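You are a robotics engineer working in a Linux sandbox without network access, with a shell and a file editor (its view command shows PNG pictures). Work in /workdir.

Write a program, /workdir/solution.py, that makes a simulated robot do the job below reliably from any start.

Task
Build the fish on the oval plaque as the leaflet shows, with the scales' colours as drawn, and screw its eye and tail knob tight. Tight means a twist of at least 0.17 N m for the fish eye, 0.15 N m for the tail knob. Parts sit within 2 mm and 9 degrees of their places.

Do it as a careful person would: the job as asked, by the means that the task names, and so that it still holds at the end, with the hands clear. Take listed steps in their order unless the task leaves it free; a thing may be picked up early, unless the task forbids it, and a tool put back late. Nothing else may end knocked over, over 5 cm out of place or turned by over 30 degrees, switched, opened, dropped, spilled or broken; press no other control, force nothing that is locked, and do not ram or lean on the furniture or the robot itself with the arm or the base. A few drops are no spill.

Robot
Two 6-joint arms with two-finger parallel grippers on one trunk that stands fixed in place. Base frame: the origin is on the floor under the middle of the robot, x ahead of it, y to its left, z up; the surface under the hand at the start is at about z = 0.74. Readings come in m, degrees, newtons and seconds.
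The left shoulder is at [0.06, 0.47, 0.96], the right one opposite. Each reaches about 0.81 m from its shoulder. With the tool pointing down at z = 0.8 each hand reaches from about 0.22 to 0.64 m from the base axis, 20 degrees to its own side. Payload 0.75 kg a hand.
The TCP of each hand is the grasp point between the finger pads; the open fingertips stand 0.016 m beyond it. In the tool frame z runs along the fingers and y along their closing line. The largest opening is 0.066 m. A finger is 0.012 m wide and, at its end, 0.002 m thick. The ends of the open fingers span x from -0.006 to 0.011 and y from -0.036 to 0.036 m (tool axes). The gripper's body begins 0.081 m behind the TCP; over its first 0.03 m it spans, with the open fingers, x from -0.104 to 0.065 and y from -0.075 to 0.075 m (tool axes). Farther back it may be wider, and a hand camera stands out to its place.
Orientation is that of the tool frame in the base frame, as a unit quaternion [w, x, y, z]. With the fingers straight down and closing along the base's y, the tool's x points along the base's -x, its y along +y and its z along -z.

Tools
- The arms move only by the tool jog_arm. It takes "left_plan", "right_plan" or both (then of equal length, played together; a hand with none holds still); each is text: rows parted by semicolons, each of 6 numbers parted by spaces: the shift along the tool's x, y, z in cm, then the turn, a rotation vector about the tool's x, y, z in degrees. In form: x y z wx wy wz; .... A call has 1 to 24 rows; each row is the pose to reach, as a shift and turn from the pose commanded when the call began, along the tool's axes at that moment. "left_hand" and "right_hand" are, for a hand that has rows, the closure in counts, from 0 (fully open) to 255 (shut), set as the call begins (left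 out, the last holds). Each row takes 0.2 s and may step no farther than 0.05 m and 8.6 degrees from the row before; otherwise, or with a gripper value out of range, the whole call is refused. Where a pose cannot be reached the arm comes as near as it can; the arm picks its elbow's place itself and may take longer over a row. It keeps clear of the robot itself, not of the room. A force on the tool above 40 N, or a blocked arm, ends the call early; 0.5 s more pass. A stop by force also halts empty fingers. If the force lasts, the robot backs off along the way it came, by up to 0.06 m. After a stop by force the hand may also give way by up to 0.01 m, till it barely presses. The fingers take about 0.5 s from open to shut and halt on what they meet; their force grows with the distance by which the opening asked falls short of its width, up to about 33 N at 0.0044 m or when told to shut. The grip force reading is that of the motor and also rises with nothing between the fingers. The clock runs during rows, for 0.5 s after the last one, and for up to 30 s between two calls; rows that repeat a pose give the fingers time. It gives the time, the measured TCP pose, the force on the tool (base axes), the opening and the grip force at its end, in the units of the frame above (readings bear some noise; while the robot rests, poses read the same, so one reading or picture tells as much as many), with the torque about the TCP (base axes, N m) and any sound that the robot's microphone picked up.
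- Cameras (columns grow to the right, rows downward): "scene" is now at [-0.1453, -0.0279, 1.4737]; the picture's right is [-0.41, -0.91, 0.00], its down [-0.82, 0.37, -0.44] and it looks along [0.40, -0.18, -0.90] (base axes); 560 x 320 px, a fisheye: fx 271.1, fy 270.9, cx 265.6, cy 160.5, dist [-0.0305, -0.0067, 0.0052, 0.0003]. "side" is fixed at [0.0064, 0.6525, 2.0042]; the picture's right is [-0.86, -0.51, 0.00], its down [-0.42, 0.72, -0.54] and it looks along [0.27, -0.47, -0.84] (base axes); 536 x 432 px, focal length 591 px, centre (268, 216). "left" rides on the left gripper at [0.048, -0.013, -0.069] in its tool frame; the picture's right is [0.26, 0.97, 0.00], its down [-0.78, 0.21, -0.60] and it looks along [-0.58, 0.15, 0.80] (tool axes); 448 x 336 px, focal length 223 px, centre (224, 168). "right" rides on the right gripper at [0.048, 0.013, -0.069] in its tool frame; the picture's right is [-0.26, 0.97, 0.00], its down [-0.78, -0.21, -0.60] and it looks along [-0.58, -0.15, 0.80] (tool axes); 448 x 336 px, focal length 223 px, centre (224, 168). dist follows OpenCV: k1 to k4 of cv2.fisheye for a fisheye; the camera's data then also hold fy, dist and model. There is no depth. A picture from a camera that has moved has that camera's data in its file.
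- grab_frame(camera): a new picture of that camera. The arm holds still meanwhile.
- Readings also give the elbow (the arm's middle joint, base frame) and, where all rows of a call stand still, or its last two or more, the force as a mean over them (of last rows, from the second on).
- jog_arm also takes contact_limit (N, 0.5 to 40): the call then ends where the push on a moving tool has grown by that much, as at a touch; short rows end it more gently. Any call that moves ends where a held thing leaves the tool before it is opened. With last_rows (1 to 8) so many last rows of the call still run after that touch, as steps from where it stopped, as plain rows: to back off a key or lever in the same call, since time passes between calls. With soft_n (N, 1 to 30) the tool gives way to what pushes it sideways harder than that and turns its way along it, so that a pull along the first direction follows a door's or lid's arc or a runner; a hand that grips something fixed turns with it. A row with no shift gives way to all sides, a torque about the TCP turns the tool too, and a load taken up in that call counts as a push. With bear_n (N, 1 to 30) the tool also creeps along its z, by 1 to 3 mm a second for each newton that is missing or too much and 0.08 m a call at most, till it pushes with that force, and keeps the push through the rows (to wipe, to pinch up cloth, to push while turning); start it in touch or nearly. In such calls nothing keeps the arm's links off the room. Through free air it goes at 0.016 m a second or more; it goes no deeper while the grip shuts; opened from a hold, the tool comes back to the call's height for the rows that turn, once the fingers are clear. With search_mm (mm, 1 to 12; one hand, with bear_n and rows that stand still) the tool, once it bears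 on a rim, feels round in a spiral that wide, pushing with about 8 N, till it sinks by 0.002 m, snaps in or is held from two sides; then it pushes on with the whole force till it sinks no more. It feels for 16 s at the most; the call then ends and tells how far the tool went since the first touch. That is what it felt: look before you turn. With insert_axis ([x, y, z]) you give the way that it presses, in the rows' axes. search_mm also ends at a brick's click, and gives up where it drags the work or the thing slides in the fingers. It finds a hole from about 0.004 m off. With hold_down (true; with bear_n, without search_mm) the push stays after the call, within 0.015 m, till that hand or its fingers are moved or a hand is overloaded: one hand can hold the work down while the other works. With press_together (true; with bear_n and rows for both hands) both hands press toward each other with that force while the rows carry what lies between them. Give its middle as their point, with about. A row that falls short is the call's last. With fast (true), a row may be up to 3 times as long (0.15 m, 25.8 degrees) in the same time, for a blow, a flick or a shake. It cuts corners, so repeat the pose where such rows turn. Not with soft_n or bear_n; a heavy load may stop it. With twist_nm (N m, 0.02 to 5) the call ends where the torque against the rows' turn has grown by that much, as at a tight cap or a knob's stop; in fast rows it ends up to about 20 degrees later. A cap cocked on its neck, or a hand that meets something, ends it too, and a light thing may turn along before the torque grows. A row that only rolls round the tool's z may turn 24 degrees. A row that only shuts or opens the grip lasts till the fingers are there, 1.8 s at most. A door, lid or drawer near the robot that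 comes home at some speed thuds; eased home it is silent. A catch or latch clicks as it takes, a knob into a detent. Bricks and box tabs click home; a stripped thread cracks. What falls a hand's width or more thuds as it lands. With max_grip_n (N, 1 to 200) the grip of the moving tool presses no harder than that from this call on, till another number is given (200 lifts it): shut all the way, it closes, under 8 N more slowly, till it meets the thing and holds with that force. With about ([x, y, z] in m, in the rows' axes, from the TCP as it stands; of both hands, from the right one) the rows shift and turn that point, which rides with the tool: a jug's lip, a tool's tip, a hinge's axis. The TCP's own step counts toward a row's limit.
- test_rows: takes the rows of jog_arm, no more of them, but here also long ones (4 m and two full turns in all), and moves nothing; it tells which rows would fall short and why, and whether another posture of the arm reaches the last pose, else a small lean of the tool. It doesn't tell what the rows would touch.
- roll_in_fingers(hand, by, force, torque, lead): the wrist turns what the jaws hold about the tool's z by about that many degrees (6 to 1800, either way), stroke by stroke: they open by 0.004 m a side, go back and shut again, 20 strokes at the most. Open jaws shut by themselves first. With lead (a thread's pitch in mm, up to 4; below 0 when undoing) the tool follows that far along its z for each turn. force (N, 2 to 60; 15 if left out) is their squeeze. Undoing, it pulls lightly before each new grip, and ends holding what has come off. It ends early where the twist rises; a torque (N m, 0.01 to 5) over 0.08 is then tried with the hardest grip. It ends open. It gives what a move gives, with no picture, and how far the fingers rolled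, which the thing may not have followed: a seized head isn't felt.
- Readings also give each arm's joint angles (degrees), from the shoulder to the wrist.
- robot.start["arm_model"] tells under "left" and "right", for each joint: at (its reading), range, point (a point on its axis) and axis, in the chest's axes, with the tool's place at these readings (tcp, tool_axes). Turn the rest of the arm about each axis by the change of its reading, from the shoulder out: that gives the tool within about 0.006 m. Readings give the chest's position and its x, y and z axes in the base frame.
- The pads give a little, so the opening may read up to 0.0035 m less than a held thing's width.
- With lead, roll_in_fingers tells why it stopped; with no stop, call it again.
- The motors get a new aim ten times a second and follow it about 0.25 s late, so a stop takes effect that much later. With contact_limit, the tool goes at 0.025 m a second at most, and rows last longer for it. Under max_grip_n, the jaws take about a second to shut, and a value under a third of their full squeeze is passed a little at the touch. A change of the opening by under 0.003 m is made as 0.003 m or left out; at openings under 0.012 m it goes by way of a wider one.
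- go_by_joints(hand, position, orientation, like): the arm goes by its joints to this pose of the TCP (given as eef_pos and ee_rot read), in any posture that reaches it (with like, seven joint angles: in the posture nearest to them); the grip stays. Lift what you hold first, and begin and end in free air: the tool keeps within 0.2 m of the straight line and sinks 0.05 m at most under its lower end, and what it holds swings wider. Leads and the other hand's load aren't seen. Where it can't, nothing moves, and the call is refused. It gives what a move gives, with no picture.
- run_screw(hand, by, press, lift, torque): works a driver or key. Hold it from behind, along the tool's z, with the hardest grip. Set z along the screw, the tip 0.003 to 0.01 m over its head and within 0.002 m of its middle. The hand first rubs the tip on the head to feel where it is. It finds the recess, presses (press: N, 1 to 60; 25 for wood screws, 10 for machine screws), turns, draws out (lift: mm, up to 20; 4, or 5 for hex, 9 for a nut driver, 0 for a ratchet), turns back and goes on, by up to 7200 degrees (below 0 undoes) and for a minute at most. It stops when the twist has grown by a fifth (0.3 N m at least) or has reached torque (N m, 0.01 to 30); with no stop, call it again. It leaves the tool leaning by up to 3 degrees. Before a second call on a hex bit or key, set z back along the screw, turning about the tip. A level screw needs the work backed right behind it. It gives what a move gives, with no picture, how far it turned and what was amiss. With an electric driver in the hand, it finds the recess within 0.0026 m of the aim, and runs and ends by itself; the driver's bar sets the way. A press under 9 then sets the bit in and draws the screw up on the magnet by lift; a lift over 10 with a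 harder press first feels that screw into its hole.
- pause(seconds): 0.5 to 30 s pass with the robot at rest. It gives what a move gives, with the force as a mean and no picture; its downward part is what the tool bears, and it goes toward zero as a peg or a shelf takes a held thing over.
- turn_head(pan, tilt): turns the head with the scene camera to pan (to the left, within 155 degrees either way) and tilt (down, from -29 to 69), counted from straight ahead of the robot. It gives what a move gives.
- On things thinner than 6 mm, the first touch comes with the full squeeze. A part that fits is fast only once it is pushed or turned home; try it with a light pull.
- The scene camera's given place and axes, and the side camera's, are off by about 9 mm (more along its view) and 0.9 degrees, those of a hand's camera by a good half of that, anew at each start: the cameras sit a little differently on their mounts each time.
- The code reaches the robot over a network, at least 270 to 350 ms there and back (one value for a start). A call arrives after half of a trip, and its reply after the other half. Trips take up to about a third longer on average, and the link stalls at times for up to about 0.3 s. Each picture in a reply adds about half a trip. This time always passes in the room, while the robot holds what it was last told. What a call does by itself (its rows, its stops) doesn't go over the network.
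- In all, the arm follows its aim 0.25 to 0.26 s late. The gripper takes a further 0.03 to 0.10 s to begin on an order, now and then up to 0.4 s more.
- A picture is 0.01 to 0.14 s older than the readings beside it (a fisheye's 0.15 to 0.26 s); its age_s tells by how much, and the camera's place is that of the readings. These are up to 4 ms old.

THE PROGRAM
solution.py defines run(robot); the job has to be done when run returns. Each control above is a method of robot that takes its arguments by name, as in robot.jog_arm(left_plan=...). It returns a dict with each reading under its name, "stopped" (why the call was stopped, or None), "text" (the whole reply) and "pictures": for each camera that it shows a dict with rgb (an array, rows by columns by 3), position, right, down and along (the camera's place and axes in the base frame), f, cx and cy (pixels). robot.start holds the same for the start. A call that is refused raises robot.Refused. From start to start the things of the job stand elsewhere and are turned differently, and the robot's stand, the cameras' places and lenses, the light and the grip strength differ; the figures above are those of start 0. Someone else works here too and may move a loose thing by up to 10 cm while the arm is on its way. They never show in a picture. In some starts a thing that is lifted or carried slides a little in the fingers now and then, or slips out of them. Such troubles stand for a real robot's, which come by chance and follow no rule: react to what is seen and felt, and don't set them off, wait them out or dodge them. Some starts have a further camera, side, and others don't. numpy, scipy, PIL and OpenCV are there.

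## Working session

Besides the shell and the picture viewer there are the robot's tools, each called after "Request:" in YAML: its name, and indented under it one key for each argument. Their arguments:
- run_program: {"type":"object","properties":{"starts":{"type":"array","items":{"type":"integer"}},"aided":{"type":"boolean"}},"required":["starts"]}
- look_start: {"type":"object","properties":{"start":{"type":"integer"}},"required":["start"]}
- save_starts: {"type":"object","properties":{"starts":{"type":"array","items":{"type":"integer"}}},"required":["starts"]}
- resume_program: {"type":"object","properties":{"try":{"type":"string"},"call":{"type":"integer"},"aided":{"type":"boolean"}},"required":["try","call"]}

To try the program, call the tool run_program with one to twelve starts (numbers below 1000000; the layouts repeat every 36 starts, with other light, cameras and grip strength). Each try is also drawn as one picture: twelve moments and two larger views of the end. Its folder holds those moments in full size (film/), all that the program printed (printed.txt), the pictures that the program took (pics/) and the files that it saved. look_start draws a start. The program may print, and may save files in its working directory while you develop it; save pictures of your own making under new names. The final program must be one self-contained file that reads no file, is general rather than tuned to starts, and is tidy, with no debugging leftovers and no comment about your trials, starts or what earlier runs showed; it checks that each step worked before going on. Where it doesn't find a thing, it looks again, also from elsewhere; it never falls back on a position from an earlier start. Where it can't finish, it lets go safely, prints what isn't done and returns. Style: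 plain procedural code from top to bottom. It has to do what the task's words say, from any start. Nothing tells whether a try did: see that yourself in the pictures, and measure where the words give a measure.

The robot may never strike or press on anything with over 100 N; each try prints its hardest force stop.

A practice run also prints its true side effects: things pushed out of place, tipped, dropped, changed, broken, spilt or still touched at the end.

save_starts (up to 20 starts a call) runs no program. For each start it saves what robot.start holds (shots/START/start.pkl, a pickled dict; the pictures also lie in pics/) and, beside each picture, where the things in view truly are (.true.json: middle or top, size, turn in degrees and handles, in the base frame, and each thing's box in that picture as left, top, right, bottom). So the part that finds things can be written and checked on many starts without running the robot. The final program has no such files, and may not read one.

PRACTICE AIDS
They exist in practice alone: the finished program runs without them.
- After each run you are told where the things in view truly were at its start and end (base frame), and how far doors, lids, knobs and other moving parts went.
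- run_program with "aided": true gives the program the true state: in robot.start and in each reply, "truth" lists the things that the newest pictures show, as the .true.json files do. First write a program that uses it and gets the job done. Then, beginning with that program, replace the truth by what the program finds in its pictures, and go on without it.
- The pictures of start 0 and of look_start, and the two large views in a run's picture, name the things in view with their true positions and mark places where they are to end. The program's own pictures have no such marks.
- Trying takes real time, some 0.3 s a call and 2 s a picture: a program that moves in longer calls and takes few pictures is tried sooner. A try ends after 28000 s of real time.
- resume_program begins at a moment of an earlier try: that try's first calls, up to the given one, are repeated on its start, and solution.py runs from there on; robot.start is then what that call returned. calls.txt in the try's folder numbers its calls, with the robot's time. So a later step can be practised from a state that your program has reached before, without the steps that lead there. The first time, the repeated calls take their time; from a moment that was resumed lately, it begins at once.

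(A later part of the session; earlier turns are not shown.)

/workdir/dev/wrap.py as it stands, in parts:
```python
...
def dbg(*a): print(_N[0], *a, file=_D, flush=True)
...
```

```bash
cd /workdir && for s in 36 37 40 41 42 43; do echo "== $s"; grep -E "TRIAL|INSPECT|RIGHT|REST|GONE|TRUE|BAD GRIP|NOT SEEN|MOVED|STOPPED|REFUSED|DROPPED" runs/023_start$s/dbg.txt | cut -c1-150; done
```

```text
== 36
44 TRIAL! fin
62 INSPECT! [ 0.65 -0.46] 0.64 ('fin', 162, array([ 0.64, -0.46,  0.76]))
62 TRUE [('fish fin', [0.661, -0.45, 0.747], 163)]
62 RIGHT! right 9.7 phi 135 w 4
70 BAD GRIP
81 INSPECT! [ 0.68 -0.45] 0.79 ('fin', 175, array([ 0.67, -0.45,  0.76]))
81 TRUE [('fish fin', [0.688, -0.439, 0.749], 180)]
81 RIGHT! right 14.4 phi 156 w 35
91 REST! [ 0.69 -0.44] tilt 100 fall 0
106 INSPECT! [ 0.7 -0.4] 0.84 ('fin', 126, array([ 0.7 , -0.39,  0.76]))
106 TRUE [('fish fin', [0.711, -0.4, 0.75], 125)]
106 RIGHT! right 11.3 phi 135 w 4
116 REST! [ 0.55 -0.38] tilt 40 fall 0
133 INSPECT! [ 0.54 -0.38] 0.87 ('fin', 0, array([ 0.54, -0.38,  0.74]))
133 TRUE []
133 TRIAL! tail knob
151 INSPECT! [ 0.5  -0.52] 0.68 ('tail knob', 89, array([ 0.49, -0.52,  0.75]))
151 TRUE []
151 RIGHT! right 2.9 phi 52 w 20
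161 REST! [ 0.51 -0.52] tilt 10 fall 0
176 INSPECT! [ 0.51 -0.52] 0.74 ('tail knob', 4, array([ 0.51, -0.52,  0.74]))
176 TRUE []
176 TRIAL! eye
194 INSPECT! [ 0.55 -0.68] 0.64 ('eye', 86, array([ 0.55, -0.68,  0.75]))
194 TRUE []
194 RIGHT! right 2.9 phi 48 w 22
205 REST! [ 0.55 -0.68] tilt 5 fall 1
220 TRUE []
220 TRIAL! red scale
236 GONE! teal scale [0.41 0.1 ]
236 INSPECT! [0.38 0.09] 0.00 0
236 INSPECT! [0.43 0.09] 0.00 0
238 INSPECT! [0.38 0.09] 0.00 0
238 INSPECT! [0.43 0.09] 0.00 0
241 INSPECT! [0.38 0.09] 0.00 0
241 INSPECT! [0.43 0.09] 0.00 0
241 TRUE []
241 TRIAL! white scale
254 INSPECT! [0.42 0.35] 0.00 0
256 INSPECT! [0.42 0.35] 0.00 0
259 INSPECT! [0.42 0.35] 0.00 0
259 TRUE []
260 TRIAL! fin
281 INSPECT! [ 0.61 -0.36] 0.61 ('fin', 162, array([ 0.6 , -0.36,  0.76]))
281 TRUE [('fish fin', [0.616, -0.352, 0.747], 163)]
281 RIGHT! right 9.7 phi 135 w 4
289 BAD GRIP
301 INSPECT! [ 0.61 -0.36] 0.57 ('fin', 162, array([ 0.61, -0.36,  0.76]))
301 TRUE [('fish fin', [0.62, -0.349, 0.747], 163)]
301 RIGHT! right 10.1 phi 135 w 4
311 STOPPED jog_arm stopped in row 3 (right hand): the held thing left the tool; the commanded pose is now the measured one
312 DROPPED fin
324 INSPECT! [ 0.64 -0.35] 0.47 ('fin', 165, array([ 0.64, -0.34,  0.76]))
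334 INSPECT! [ 0.64 -0.34] 0.47 ('fin', 165, array([ 0.64, -0.34,  0.76]))
344 INSPECT! [ 0.64 -0.35] 0.47 ('fin', 166, array([ 0.64, -0.34,  0.76]))
344 TRUE [('fish fin', [0.657, -0.33, 0.747], 166)]
346 TRIAL! teal scale
363 INSPECT! [0.42 0.35] 0.00 0
365 INSPECT! [0.42 0.35] 0.00 0
365 INSPECT! [0.25 0.3 ] 0.00 0
365 INSPECT! [0.17 0.36] 0.00 0
368 INSPECT! [0.26 0.3 ] 0.00 0
368 TRUE [('fish fin', [0.657, -0.33, 0.747], 166), ('teal fish scale', [0.255, 0.304, 0.75], 138)]
== 37
44 TRIAL! white scale
60 GONE! red scale [0.33 0.1 ]
63 INSPECT! [ 0.41 -0.04] 0.59 ('scale', 140, array([ 0.41, -0.05,  0.76]))
73 INSPECT! [0.33 0.1 ] 0.83 ('scale', 0, array([0.33, 0.1 , 0.74]))
73 TRUE [('white fish scale', [0.408, -0.037, 0.75], 138)]
73 RIGHT! right 10.7 phi 124 w 14
82 BAD GRIP
90 GONE! red scale [0.33 0.1 ]
93 INSPECT! [ 0.41 -0.04] 0.71 ('scale', 145, array([ 0.41, -0.04,  0.76]))
103 INSPECT! [0.33 0.1 ] 0.83 ('scale', 0, array([0.33, 0.1 , 0.74]))
103 TRUE [('white fish scale', [0.409, -0.033, 0.749], 143)]
103 RIGHT! left 10.0 phi 115 w 44
114 MOVED
124 INSPECT! [ 0.41 -0.04] 0.72 ('scale', 145, array([ 0.41, -0.04,  0.76]))
124 TRUE [('white fish scale', [0.409, -0.033, 0.749], 143)]
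124 RIGHT! left 10.7 phi 106 w 44
151 INSPECT! [ 0.41 -0.04] 0.71 ('scale', 145, array([ 0.41, -0.04,  0.76]))
151 TRUE [('white fish scale', [0.409, -0.033, 0.749], 143)]
151 RIGHT! left 10.9 phi 113 w 44
162 REST! [ 0.41 -0.02] tilt 70 fall 0
177 INSPECT! [ 0.41 -0.02] 0.88 ('scale', 2, array([ 0.41, -0.02,  0.74]))
177 TRUE []
179 TRIAL! red scale
198 INSPECT! [0.35 0.05] 0.64 ('scale', 139, array([0.34, 0.05, 0.76]))
198 TRUE [('red fish scale', [0.344, 0.055, 0.75], 138)]
198 RIGHT! left 8.2 phi 98 w 44
208 REST! [0.33 0.1 ] tilt 55 fall 0
224 INSPECT! [0.33 0.1 ] 0.82 ('scale', 1, array([0.33, 0.1 , 0.74]))
224 TRUE []
226 TRIAL! tail knob
259 INSPECT! [ 0.24 -0.47] 0.69 ('tail knob', 5, array([ 0.24, -0.47,  0.74]))
259 TRUE []
259 TRIAL! teal scale
274 GONE! teal scale [0.54 0.08]
280 INSPECT! [0.54 0.08] 0.49 ('scale', 1, array([0.55, 0.08, 0.74]))
289 INSPECT! [0.54 0.08] 0.49 ('scale', 1, array([0.55, 0.08, 0.74]))
298 INSPECT! [0.54 0.08] 0.49 ('scale', 2, array([0.55, 0.08, 0.74]))
298 TRUE [('teal fish scale', [0.533, 0.077, 0.75], 139)]
300 TRIAL! eye
317 TRUE [('teal fish scale', [0.533, 0.077, 0.75], 139)]
317 TRIAL! fin
335 INSPECT! [ 0.44 -0.77] 0.80 ('fin', 123, array([ 0.44, -0.78,  0.75]))
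335 TRUE [('fish fin', [0.459, -0.773, 0.75], 125), ('teal fish scale', [0.533, 0.077, 0.75], 139)]
335 RIGHT! right 6.9 phi 90 w 4
345 REST! [ 0.43 -0.82] tilt 50 fall 1
361 INSPECT! [ 0.42 -0.82] 0.89 ('fin', 0, array([ 0.43, -0.82,  0.74]))
361 TRUE [('teal fish scale', [0.533, 0.077, 0.75], 139)]
361 TRIAL! fin
382 INSPECT! [ 0.39 -0.7 ] 0.81 ('fin', 161, array([ 0.39, -0.7 ,  0.76]))
382 TRUE [('fish fin', [0.394, -0.69, 0.747], 163), ('teal fish scale', [0.533, 0.077, 0.75], 139)]
382 RIGHT! right 9.1 phi 120 w 4
390 BAD GRIP
401 INSPECT! [ 0.39 -0.7 ] 0.80 ('fin', 159, array([ 0.39, -0.7 ,  0.76]))
401 TRUE [('fish fin', [0.394, -0.689, 0.747], 163), ('teal fish scale', [0.533, 0.077, 0.75], 139)]
401 RIGHT! right 9.2 phi 120 w 4
409 BAD GRIP
420 INSPECT! [ 0.39 -0.7 ] 0.81 ('fin', 161, array([ 0.39, -0.7 ,  0.76]))
420 TRUE [('fish fin', [0.398, -0.69, 0.747], 163), ('teal fish scale', [0.533, 0.077, 0.75], 139)]
420 RIGHT! right 9.3 phi 120 w 4
430 REST! [ 0.39 -0.74] tilt 35 fall 0
447 INSPECT! [ 0.39 -0.74] 0.87 ('fin', 0, array([ 0.39, -0.75,  0.74]))
447 TRUE [('teal fish scale', [0.533, 0.077, 0.75], 139)]
== 40
44 TRIAL! teal scale
46 NOT SEEN
56 INSPECT! [ 0.66 -0.14] 0.80 ('scale', 0, array([ 0.66, -0.14,  0.74]))
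56 TRUE []
56 TRIAL! white scale
67 BAD GRIP
78 INSPECT! [ 0.24 -0.01] 0.84 ('scale', 1, array([ 0.24, -0.01,  0.74]))
84 INSPECT! [0.31 0.01] 0.82 ('scale', 1, array([0.31, 0.01, 0.74]))
91 INSPECT! [0.35 0.17] 0.78 ('scale', 1, array([0.35, 0.16, 0.74]))
91 TRUE []
93 TRIAL! fin
103 BAD GRIP
114 INSPECT! [ 0.55 -0.85] 0.75 ('fin', 1, array([ 0.55, -0.86,  0.74]))
114 TRUE []
114 TRIAL! red scale
122 NOT SEEN
131 GONE! teal scale [ 0.49 -0.09]
131 INSPECT! [ 0.31 -0.11] 0.80 ('scale', 1, array([ 0.31, -0.1 ,  0.74]))
141 INSPECT! [ 0.17 -0.25] 0.52 ('scale', 134, array([ 0.17, -0.24,  0.77]))
141 TRUE []
141 RIGHT! left inf phi 24 w 12
141 TRIAL! fin
150 BAD GRIP
161 INSPECT! [ 0.64 -0.7 ] 0.79 ('fin', 1, array([ 0.65, -0.7 ,  0.74]))
161 TRUE []
== 41
44 TRIAL! fin
69 INSPECT! [ 0.44 -0.6 ] 0.86 ('fin', 0, array([ 0.45, -0.6 ,  0.74]))
69 TRUE []
69 TRIAL! tail knob
72 NOT SEEN
81 INSPECT! [ 0.34 -0.57] 0.65 ('tail knob', 7, array([ 0.34, -0.57,  0.74]))
81 TRUE []
83 TRIAL! teal scale
104 INSPECT! [0.4 0.1] 0.74 ('scale', 1, array([0.4 , 0.11, 0.74]))
110 GONE! teal scale [0.4  0.11]
110 GONE! teal scale [0.46 0.08]
110 INSPECT! [0.43 0.28] 0.91 ('scale', 0, array([0.42, 0.28, 0.74]))
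113 GONE! red scale [0.35 0.12]
118 INSPECT! [0.4  0.11] 0.78 ('scale', 0, array([0.4 , 0.11, 0.74]))
121 GONE! teal scale [0.62 0.15]
124 INSPECT! [0.45 0.08] 0.78 ('scale', 1, array([0.46, 0.08, 0.74]))
130 INSPECT! [0.32 0.18] 0.80 ('scale', 1, array([0.33, 0.18, 0.74]))
130 TRUE []
132 TRIAL! fin
152 INSPECT! [ 0.8  -0.55] 0.00 0
155 INSPECT! [ 0.8  -0.55] 0.00 0
158 TRUE [('fish fin', [0.791, -0.552, 0.747], 163)]
159 TRIAL! red scale
180 INSPECT! [0.62 0.16] 0.80 ('scale', 1, array([0.62, 0.15, 0.74]))
183 GONE! teal scale [0.62 0.16]
186 INSPECT! [0.52 0.1 ] 0.60 ('scale', 147, array([0.52, 0.1 , 0.76]))
186 TRUE [('fish fin', [0.791, -0.552, 0.747], 163), ('red fish scale', [0.519, 0.107, 0.749], 146)]
186 RIGHT! left 10.3 phi 116 w 14
195 NOT SEEN
204 INSPECT! [0.53 0.1 ] 0.53 ('scale', 143, array([0.53, 0.09, 0.76]))
210 INSPECT! [0.62 0.16] 0.78 ('scale', 1, array([0.62, 0.16, 0.74]))
210 TRUE [('fish fin', [0.791, -0.552, 0.747], 163), ('red fish scale', [0.521, 0.103, 0.749], 143)]
210 RIGHT! left 9.4 phi 104 w 44
218 BAD GRIP
229 INSPECT! [0.48 0.04] 0.59 ('scale', 135, array([0.47, 0.05, 0.76]))
229 TRUE [('fish fin', [0.791, -0.552, 0.747], 163), ('red fish scale', [0.472, 0.044, 0.75], 138)]
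229 RIGHT! right 9.1 phi 108 w 14
238 BAD GRIP
250 INSPECT! [0.48 0.04] 0.55 ('scale', 138, array([0.47, 0.04, 0.76]))
250 TRUE [('fish fin', [0.791, -0.552, 0.747], 163), ('red fish scale', [0.469, 0.041, 0.75], 138)]
250 RIGHT! right 9.9 phi 108 w 14
256 MOVED
266 INSPECT! [0.47 0.04] 0.61 ('scale', 138, array([0.47, 0.04, 0.76]))
266 TRUE [('fish fin', [0.791, -0.552, 0.747], 163), ('red fish scale', [0.469, 0.041, 0.75], 138)]
266 RIGHT! right 9.3 phi 108 w 14
277 BAD GRIP
289 INSPECT! [0.47 0.03] 0.58 ('scale', 142, array([0.47, 0.04, 0.76]))
== 42
44 TRIAL! tail knob
66 INSPECT! [ 0.24 -0.51] 0.85 ('tail knob', 176, array([ 0.24, -0.51,  0.76]))
66 TRUE []
66 RIGHT! right 12.6 phi 140 w 20
76 REST! [ 0.43 -0.58] tilt 95 fall 0
91 INSPECT! [ 0.42 -0.58] 0.56 ('tail knob', 87, array([ 0.43, -0.58,  0.75]))
91 TRUE []
91 RIGHT! right 2.7 phi 44 w 20
104 REST! [ 0.43 -0.6 ] tilt 5 fall 0
120 INSPECT! [ 0.43 -0.6 ] 0.77 ('tail knob', 4, array([ 0.43, -0.6 ,  0.74]))
120 TRUE []
122 TRIAL! red scale
140 GONE! teal scale [0.46 0.11]
140 INSPECT! [0.44 0.35] 0.86 ('scale', 1, array([0.44, 0.35, 0.74]))
146 TRUE []
147 TRIAL! fin
167 INSPECT! [ 0.55 -0.62] 0.72 ('fin', 127, array([ 0.54, -0.62,  0.76]))
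167 TRUE [('fish fin', [0.557, -0.618, 0.75], 125)]
167 RIGHT! right 7.6 phi 105 w 4
177 REST! [ 0.53 -0.64] tilt 50 fall 0
192 INSPECT! [ 0.52 -0.63] 0.88 ('fin', 0, array([ 0.53, -0.64,  0.74]))
192 TRUE []
192 TRIAL! white scale
211 INSPECT! [0.5 0.1] 0.54 ('scale', 145, array([0.49, 0.11, 0.76]))
211 TRUE [('white fish scale', [0.496, 0.101, 0.749], 142)]
211 RIGHT! left 11.6 phi 132 w 39
214 NOT SEEN
223 INSPECT! [0.48 0.11] 0.78 ('scale', 1, array([0.46, 0.11, 0.74]))
223 TRUE [('white fish scale', [0.496, 0.101, 0.749], 142)]
223 TRIAL! teal scale
242 INSPECT! [0.48 0.17] 0.84 ('scale', 2, array([0.48, 0.16, 0.74]))
248 INSPECT! [0.49 0.1 ] 0.66 ('scale', 146, array([0.49, 0.11, 0.76]))
248 TRUE [('white fish scale', [0.496, 0.101, 0.749], 143)]
248 RIGHT! left 11.9 phi 140 w 13
258 REST! [0.47 0.08] tilt 85 fall 1
273 INSPECT! [0.5  0.11] 0.78 ('scale', 177, array([0.5 , 0.11, 0.76]))
273 TRUE [('white fish scale', [0.495, 0.105, 0.75], 180)]
273 RIGHT! left 12.5 phi 132 w 39
286 REST! [0.51 0.1 ] tilt 90 fall 0
301 INSPECT! [0.52 0.12] 0.92 ('scale', 3, array([0.52, 0.12, 0.74]))
301 TRUE []
303 TRIAL! fin
323 INSPECT! [ 0.58 -0.64] 0.80 ('fin', 131, array([ 0.58, -0.63,  0.76]))
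323 TRUE [('fish fin', [0.593, -0.646, 0.748], 130)]
323 RIGHT! right 7.2 phi 90 w 4
333 REST! [ 0.57 -0.64] tilt 50 fall 0
348 INSPECT! [ 0.57 -0.64] 0.89 ('fin', 0, array([ 0.57, -0.64,  0.74]))
348 TRUE []
348 TRIAL! eye
368 INSPECT! [ 0.3  -0.47] 0.55 ('eye', 90, array([ 0.3 , -0.47,  0.76]))
368 TRUE []
368 RIGHT! right 5.9 phi 48 w 22
371 NOT SEEN
382 INSPECT! [ 0.31 -0.47] 0.58 ('eye', 89, array([ 0.32, -0.49,  0.76]))
382 TRUE []
382 RIGHT! right 3.9 phi 60 w 23
385 NOT SEEN
396 INSPECT! [ 0.31 -0.47] 0.57 ('eye', 89, array([ 0.3 , -0.47,  0.76]))
396 TRUE []
396 RIGHT! right 6.2 phi 48 w 22
403 NOT SEEN
414 INSPECT! [ 0.31 -0.47] 0.57 ('eye', 90, array([ 0.3 , -0.47,  0.76]))
414 TRUE []
414 RIGHT! right 6.5 phi 76 w 23
417 NOT SEEN
428 INSPECT! [ 0.31 -0.47] 0.54 ('eye', 89, array([ 0.3 , -0.47,  0.76]))
428 TRUE []
428 RIGHT! right 5.7 phi 68 w 23
431 NOT SEEN
442 INSPECT! [ 0.31 -0.47] 0.56 ('eye', 90, array([ 0.3 , -0.47,  0.76]))
== 43
44 TRIAL! fin
62 INSPECT! [ 0.32 -0.58] 0.67 ('fin', 123, array([ 0.31, -0.57,  0.76]))
62 TRUE [('fish fin', [0.303, -0.572, 0.75], 125)]
62 RIGHT! right 7.0 phi 90 w 4
72 REST! [ 0.33 -0.6 ] tilt 50 fall 0
88 INSPECT! [ 0.33 -0.59] 0.86 ('fin', 1, array([ 0.32, -0.6 ,  0.74]))
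88 TRUE []
90 TRIAL! white scale
111 INSPECT! [0.6  0.17] 0.64 ('scale', 137, array([0.6 , 0.18, 0.76]))
111 TRUE [('white fish scale', [0.596, 0.17, 0.75], 138)]
111 RIGHT! left 8.4 phi 103 w 42
119 BAD GRIP
130 INSPECT! [0.64 0.17] 0.61 ('scale', 137, array([0.65, 0.17, 0.76]))
130 TRUE [('white fish scale', [0.64, 0.171, 0.75], 138)]
130 RIGHT! left 8.6 phi 105 w 44
140 REST! [0.61 0.16] tilt 60 fall 0
155 INSPECT! [0.61 0.16] 0.87 ('scale', 0, array([0.61, 0.16, 0.74]))
155 TRUE []
157 TRIAL! eye
174 TRUE []
174 TRIAL! tail knob
176 NOT SEEN
185 INSPECT! [ 0.56 -0.62] 0.79 ('tail knob', 3, array([ 0.56, -0.62,  0.74]))
185 TRUE []
187 TRIAL! teal scale
205 INSPECT! [0.45 0.13] 0.82 ('scale', 2, array([0.46, 0.14, 0.74]))
205 TRUE []
205 TRIAL! red scale
221 INSPECT! [0.31 0.19] 0.83 ('scale', 1, array([0.31, 0.2 , 0.74]))
221 TRUE []
222 TRIAL! fin
240 INSPECT! [ 0.38 -0.66] 0.78 ('fin', 124, array([ 0.39, -0.66,  0.75]))
240 TRUE [('fish fin', [0.388, -0.674, 0.75], 125)]
240 RIGHT! right 7.2 phi 90 w 4
250 REST! [ 0.39 -0.68] tilt 50 fall 1
267 INSPECT! [ 0.39 -0.67] 0.72 ('fin', 175, array([ 0.39, -0.68,  0.75]))
267 TRUE []
267 RIGHT! left inf phi 24 w 15
```

```bash
cd /workdir && cat > dev/ev.sh <<'E'
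#!/bin/bash
# ev.sh run starts...
r=$1; shift
for s in "$@"; do echo "== $s"; grep -E "TRIAL|INSPECT|RIGHT|REST|GONE|TRUE \[\(|BAD GRIP|NOT SEEN|MOVED|STOPPED|REFUSED|DROPPED" runs/${r}_start$s/dbg.txt | sed -E "s/, array\(.*//; s/fish //g; s/INSPECT!/I/; s/[]['()]//g; s/ +/ /g" | cut -c1-110 | tr '\n' '|' | sed 's/|\([0-9]* TRIAL\)/\n\1/g'; echo; done
E
chmod +x dev/ev.sh; dev/ev.sh 023 44 46 47 48 49 51
```

```text
== 44
45 TRIAL! teal scale|64 I 0.22 0.34 0.69 scale, 147|64 TRUE teal scale, 0.218, 0.345, 0.749, 147|64 RIGHT! left 14.8 phi 140 w 14|73 REST! 0.27 0.4 tilt 100 fall 0|88 GONE! red scale 0.28 0.3 |88 GONE! red scale 0.38 0.28|88 GONE! teal scale 0.34 0.2 |88 I 0.27 0.42 0.60 scale, 146|99 GONE! red scale 0.27 0.25|99 I 0.28 0.3 0.82 scale, 0|105 GONE! teal scale 0.42 0.19|105 I 0.38 0.28 0.82 scale, 0|105 TRUE teal scale, 0.27, 0.413, 0.749, 146|105 RIGHT! left 11.1 phi 124 w 14|115 REST! 0.27 0.42 tilt 80 fall 0|130 GONE! red scale 0.38 0.28|130 I 0.27 0.45 0.68 scale, 138|136 GONE! red scale 0.24 0.1 |136 I 0.27 0.24 0.83 scale, 1|143 TRUE teal scale, 0.268, 0.453, 0.75, 138|143 RIGHT! left 13.0 phi 148 w 14|154 REST! 0.27 0.46 tilt 100 fall 12|169 I 0.24 0.49 0.60 scale, 147|169 TRUE teal scale, 0.239, 0.488, 0.749, 146|169 RIGHT! left 9.6 phi 108 w 38|179 REST! 0.41 0.44 tilt 55 fall 0|194 I 0.4 0.44 0.50 scale, 17|200 I 0.38 0.27 0.82 scale, 1|200 TRUE teal scale, 0.402, 0.436, 0.754, 41
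200 TRIAL! white scale|225 I 0.57 0.23 0.57 scale, 148|225 TRUE white scale, 0.575, 0.232, 0.749, 146, teal scale, 0.402, 0.436, 0.754, 41|225 RIGHT! left 9.2 phi 108 w 38|235 REST! 0.57 0.24 tilt 55 fall 1|250 I 0.57 0.24 0.92 scale, 0|250 TRUE teal scale, 0.402, 0.436, 0.754, 41
252 TRIAL! eye|274 I 0.41 -0.42 0.92 eye, 178|274 TRUE teal scale, 0.402, 0.436, 0.754, 41|274 RIGHT! right 12.5 phi 132 w 23|278 MOVED|287 TRUE teal scale, 0.402, 0.436, 0.754, 41
287 TRIAL! fin|305 GONE! tail knob 0.21 -0.55|312 I 0.19 -0.56 0.56 eye, 92|312 TRUE fin, 0.186, -0.56, 0.745, 153, teal scale, 0.402, 0.436, 0.754, 41
312 TRIAL! fin|322 STOPPED jog_arm stopped in row 6 right hand: the held thing left the tool; the commanded pose is now the m|323 DROPPED fin|333 I 0.48 -0.61 0.87 fin, 1|333 TRUE fin, 0.186, -0.56, 0.745, 153, teal scale, 0.402, 0.436, 0.754, 41
335 TRIAL! red scale|357 I 0.31 0.33 0.63 scale, 142|363 I 0.35 0.19 0.83 scale, 1|369 GONE! red scale 0.34 0.06|369 I 0.42 0.19 0.83 scale, 2|376 I 0.41 0.44 0.55 tail knob, 96|376 TRUE fin, 0.186, -0.56, 0.745, 153, teal scale, 0.402, 0.436, 0.754, 41, red scale, 0.308, 0.327, 0.75, 13|376 RIGHT! left 8.7 phi 105 w 44|386 REST! 0.35 0.36 tilt 60 fall 0|402 GONE! teal scale 0.35 0.19|402 GONE! teal scale 0.43 0.19|402 I 0.35 0.36 0.87 scale, 1|408 I 0.4 0.44 0.42 scale, 11|416 I 0.4 0.45 0.37 scale, 11|422 I 0.17 0.39 0.68 fin, 110|430 I 0.35 0.19 0.83 scale, 2|436 GONE! fin 0.16 0.37|436 I 0.17 0.44 0.66 scale, 139|436 TRUE fin, 0.186, -0.56, 0.745, 153, teal scale, 0.402, 0.436, 0.754, 41|436 RIGHT! left inf phi 24 w 12|
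== 46
44 TRIAL! red scale|63 I 0.41 0.07 0.62 scale, 20|63 TRUE red scale, 0.407, 0.073, 0.754, 38|63 RIGHT! left 0.1 phi 34 w 42|73 REST! 0.35 0.06 tilt 0 fall 3|89 I 0.35 0.06 0.84 scale, 1
91 TRIAL! fin|98 BAD GRIP|109 I 0.39 -0.65 0.84 fin, 1
109 TRIAL! tail knob|131 I 0.44 -0.58 0.46 tail knob, 91|140 I 0.44 -0.57 0.45 tail knob, 92|148 I 0.44 -0.58 0.46 tail knob, 89
150 TRIAL! teal scale|169 GONE! teal scale 0.59 0.05|169 I 0.57 0.19 0.80 scale, 1
176 TRIAL! white scale|195 I 0.38 0.1 0.58 scale, 138|195 TRUE white scale, 0.379, 0.098, 0.75, 138|195 RIGHT! left 8.8 phi 99 w 44|205 REST! 0.37 0.14 tilt 60 fall 0|220 GONE! red scale 0.35 0.06|220 I 0.37 0.14 0.88 scale, 1|230 I 0.19 0.14 0.50 eye, 83|238 I 0.37 0.04 0.82 scale, 0
240 TRIAL! fin|257 I 0.64 -0.62 0.68 fin, 125|257 TRUE fin, 0.655, -0.628, 0.75, 125|257 RIGHT! right 7.0 phi 90 w 4|267 REST! 0.63 -0.62 tilt 50 fall 1|282 I 0.63 -0.62 0.65 fin, 178|282 RIGHT! right 17.6 phi 180 w 35|307 I 0.64 -0.62 0.65 fin, 179|307 RIGHT! right 13.5 phi 140 w 35|332 I 0.64 -0.62 0.76 fin, 0|
== 47
44 TRIAL! fin|69 I 0.32 -0.59 0.67 fin, 131|69 TRUE fin, 0.31, -0.593, 0.748, 130|69 RIGHT! right 7.6 phi 105 w 4|79 REST! 0.35 -0.6 tilt 50 fall 0|95 I 0.35 -0.6 0.87 fin, 1
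95 TRIAL! white scale|109 GONE! teal scale 0.42 0.09|115 I 0.46 0.05 0.91 scale, 0|121 I 0.42 0.1 0.85 scale, 2
123 TRIAL! eye|142 I 0.4 -0.57 0.43 eye, 87
145 TRIAL! fin|163 I 0.4 -0.57 0.44 eye, 88|169 I 0.27 -0.65 0.59 fin, 127|169 TRUE fin, 0.267, -0.639, 0.749, 128|169 RIGHT! right 7.5 phi 105 w 4|181 REST! 0.31 -0.66 tilt 50 fall 0|196 I 0.3 -0.66 0.85 fin, 1|202 I 0.4 -0.57 0.44 eye, 87
202 TRIAL! tail knob|225 I 0.35 -0.58 0.49 tail knob, 91|231 I 0.4 -0.58 0.54 tail knob, 91|231 RIGHT! right 3.5 phi 60 w 20|234 NOT SEEN|243 I 0.4 -0.57 0.52 tail knob, 87|249 I 0.35 -0.58 0.46 eye, 89|249 RIGHT! right 3.7 phi 60 w 20|258 BAD GRIP|269 I 0.4 -0.57 0.42 eye, 88|275 I 0.35 -0.57 0.50 tail knob, 92|283 I 0.4 -0.57 0.43 eye, 87|289 I 0.35 -0.57 0.50 tail knob, 92|296 I 0.21 -0.52 0.60 tail knob, 87|296 RIGHT! left inf phi 24 w 20
297 TRIAL! red scale|314 I 0.52 0.21 0.65 scale, 141|314 TRUE red scale, 0.513, 0.213, 0.75, 138|314 RIGHT! left 10.6 phi 124 w 14|322 BAD GRIP|333 I 0.52 0.22 0.65 scale, 141|333 TRUE red scale, 0.519, 0.218, 0.75, 138|333 RIGHT! left 10.8 phi 129 w 44|343 REST! 0.53 0.22 tilt 80 fall 0|358 I 0.53 0.23 0.85 scale, 0
358 TRIAL! teal scale|377 I 0.48 0.06 0.85 scale, 2|
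== 48
44 TRIAL! tail knob|46 NOT SEEN|55 I 0.28 -0.46 0.71 tail knob, 5
55 TRIAL! fin|75 I 0.28 -0.6 0.73 fin, 129|75 TRUE fin, 0.275, -0.596, 0.748, 130|75 RIGHT! right 7.5 phi 105 w 4|86 REST! 0.27 -0.6 tilt 55 fall 0|102 I 0.27 -0.59 0.85 fin, 0
102 TRIAL! eye|115 GONE! tail knob 0.27 -0.46|120 I 0.27 -0.46 0.71 tail knob, 4|132 I 0.17 -0.43 0.74 eye, 96|132 RIGHT! left inf phi 24 w 22
133 TRIAL! teal scale|152 I 0.54 0.21 0.62 scale, 149|152 TRUE teal scale, 0.54, 0.206, 0.749, 147|152 RIGHT! left 10.8 phi 122 w 44|177 I 0.54 0.21 0.62 scale, 149|177 TRUE teal scale, 0.54, 0.206, 0.749, 147|177 RIGHT! left 11.0 phi 122 w 44|202 I 0.54 0.21 0.63 scale, 148|202 TRUE teal scale, 0.54, 0.206, 0.749, 147|202 RIGHT! left 11.1 phi 122 w 44|227 I 0.54 0.21 0.62 scale, 149|227 TRUE teal scale, 0.54, 0.206, 0.749, 147|227 RIGHT! left 11.7 phi 136 w 44|253 I 0.54 0.21 0.62 scale, 150|253 TRUE teal scale, 0.54, 0.206, 0.749, 147|253 RIGHT! left 11.6 phi 131 w 44|279 I 0.54 0.21 0.62 scale, 149
279 TRIAL! white scale|300 I 0.19 0.29 0.67 scale, 3|300 TRUE teal scale, 0.54, 0.206, 0.749, 147|300 RIGHT! left 10.8 phi 122 w 44|325 I 0.54 0.21 0.63 scale, 151|325 TRUE teal scale, 0.54, 0.206, 0.749, 147|325 RIGHT! left 11.1 phi 122 w 44|350 I 0.54 0.21 0.62 scale, 149|350 TRUE teal scale, 0.54, 0.206, 0.749, 147|350 RIGHT! left 11.1 phi 122 w 44|375 I 0.54 0.21 0.63 scale, 150|375 TRUE teal scale, 0.54, 0.206, 0.749, 147|375 RIGHT! left 11.6 phi 136 w 44|392 BAD GRIP|403 I 0.51 0.23 0.59 scale, 146|403 TRUE teal scale, 0.511, 0.228, 0.749, 143|403 RIGHT! left 10.3 phi 107 w 44|429 I 0.51 0.23 0.58 scale, 146
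431 TRIAL! red scale|450 I 0.49 -0.2 0.71 scale, 147|450 TRUE teal scale, 0.511, 0.228, 0.749, 143, red scale, 0.492, -0.198, 0.749, 146|450 RIGHT! right 9.7 phi 117 w 39|464 REST! 0.51 -0.22 tilt 70 fall 1|480 I 0.5 -0.21 0.88 scale, 0|480 TRUE teal scale, 0.511, 0.228, 0.749, 143|480 RIGHT! left 10.3 phi 115 w 44|504 I 0.51 0.23 0.59 scale, 146|504 TRUE teal scale, 0.511, 0.228, 0.749, 143|504 RIGHT! left 10.7 phi 122 w 44|529 I 0.51 0.23 0.59 scale, 146|529 TRUE teal scale, 0.511, 0.228, 0.749, 143|529 RIGHT! left 11.2 phi 125 w 44|554 I 0.51 0.23 0.59 scale, 145|554 TRUE teal scale, 0.511, 0.228, 0.749, 143|554 RIGHT! left 10.4 phi 107 w 44|580 I 0.51 0.23 0.59 scale, 146
582 TRIAL! fin|601 I 0.59 -0.54 0.88 fin, 177|601 TRUE fin, 0.588, -0.538, 0.749, 180, teal scale, 0.511, 0.228, 0.749, 143|601 RIGHT! right 12.0 phi 132 w 35|612 REST! 0.61 -0.56 tilt 80 fall 0|628 I 0.61 -0.54 0.86 fin, 0|628 TRUE teal scale, 0.511, 0.228, 0.749, 143|
== 49
44 TRIAL! fin|62 I 0.52 -0.81 0.86 fin, 0
62 TRIAL! tail knob|80 I 0.54 -0.72 0.54 tail knob, 90|80 RIGHT! right 2.9 phi 52 w 20|90 REST! 0.59 -0.72 tilt 15 fall 0|106 I 0.59 -0.72 0.71 tail knob, 5
108 TRIAL! teal scale|125 GONE! teal scale 0.5 -0.03|125 I 0.56 0.12 0.81 scale, 1
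133 TRIAL! eye
153 TRIAL! red scale|175 I 0.24 0.05 0.64 scale, 139|175 TRUE red scale, 0.247, 0.048, 0.75, 138|175 RIGHT! left 12.0 phi 143 w 44|185 BAD GRIP|196 I 0.38 0.1 0.71 scale, 136|196 TRUE red scale, 0.383, 0.097, 0.75, 138|196 RIGHT! right 8.2 phi 98 w 44|207 REST! 0.37 0.06 tilt 55 fall 0|220 GONE! teal scale 0.56 0.12|223 I 0.37 0.06 0.82 scale, 0|229 I 0.51 -0.03 0.81 scale, 1
231 TRIAL! fin|249 I 0.48 -0.71 0.70 fin, 162|249 TRUE fin, 0.485, -0.719, 0.747, 163|249 RIGHT! right 9.8 phi 135 w 4|257 BAD GRIP|268 I 0.52 -0.74 0.85 fin, 179|268 TRUE fin, 0.526, -0.755, 0.749, 180|268 RIGHT! right 13.9 phi 148 w 35|279 REST! 0.45 -0.72 tilt 75 fall 1|295 I 0.47 -0.69 0.88 fin, 0
295 TRIAL! white scale|311 GONE! teal scale 0.31 0.1 |314 GONE! teal scale 0.5 -0.03|314 I 0.34 -0.03 0.70 scale, 148|324 GONE! red scale 0.28 -0.03|324 I 0.32 0.11 0.85 scale, 0|331 I 0.17 0.1 0.42 scale, 143|337 GONE! white scale 0.34 -0.03|340 I 0.28 -0.03 0.81 scale, 0|340 TRUE white scale, 0.342, -0.033, 0.749, 146|
== 51
44 TRIAL! teal scale|46 NOT SEEN|56 I 0.44 0.14 0.83 scale, 1
58 TRIAL! fin|81 I 0.52 -0.37 0.67 fin, 124|81 TRUE fin, 0.507, -0.377, 0.75, 125|81 RIGHT! right 7.3 phi 105 w 4|91 REST! 0.59 -0.54 tilt 50 fall 1|106 I 0.58 -0.55 0.87 fin, 1
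106 TRIAL! white scale|125 I 0.4 0.13 0.85 scale, 0
127 TRIAL! fin|141 I 0.8 -0.53 0.00 0|148 I 0.79 -0.53 0.63 fin, 131|148 TRUE fin, 0.78, -0.557, 0.748, 130|148 RIGHT! left inf phi 24 w 15
148 TRIAL! eye|169 GONE! teal scale 0.6 -0.18|173 I 0.57 -0.29 0.52 eye, 92|179 I 0.46 -0.27 0.42 scale, 111|179 TRUE fin, 0.78, -0.557, 0.748, 130|179 RIGHT! right 3.3 phi 52 w 23|189 REST! 0.57 -0.3 tilt 15 fall 0|205 I 0.59 -0.17 0.80 scale, 2|217 I 0.49 -0.24 0.57 eye, 97|217 TRUE fin, 0.78, -0.557, 0.748, 130|217 RIGHT! right 4.1 phi 60 w 23|221 NOT SEEN|232 I 0.44 -0.3 0.52 eye, 100|232 TRUE fin, 0.78, -0.557, 0.748, 130|232 RIGHT! right 3.8 phi 52 w 23|235 NOT SEEN|243 TRUE fin, 0.78, -0.557, 0.748, 130
243 TRIAL! tail knob|252 STOPPED jog_arm stopped in row 9 right hand: the held thing left the tool; the commanded pose is now the m|261 I 0.34 -0.59 0.80 eye, 177|271 I 0.19 -0.52 0.63 tail knob, 88|271 TRUE fin, 0.78, -0.557, 0.748, 130|271 RIGHT! left inf phi 24 w 20
272 TRIAL! red scale|291 I 0.54 0.07 0.76 scale, 1|291 TRUE fin, 0.78, -0.557, 0.748, 130|
```

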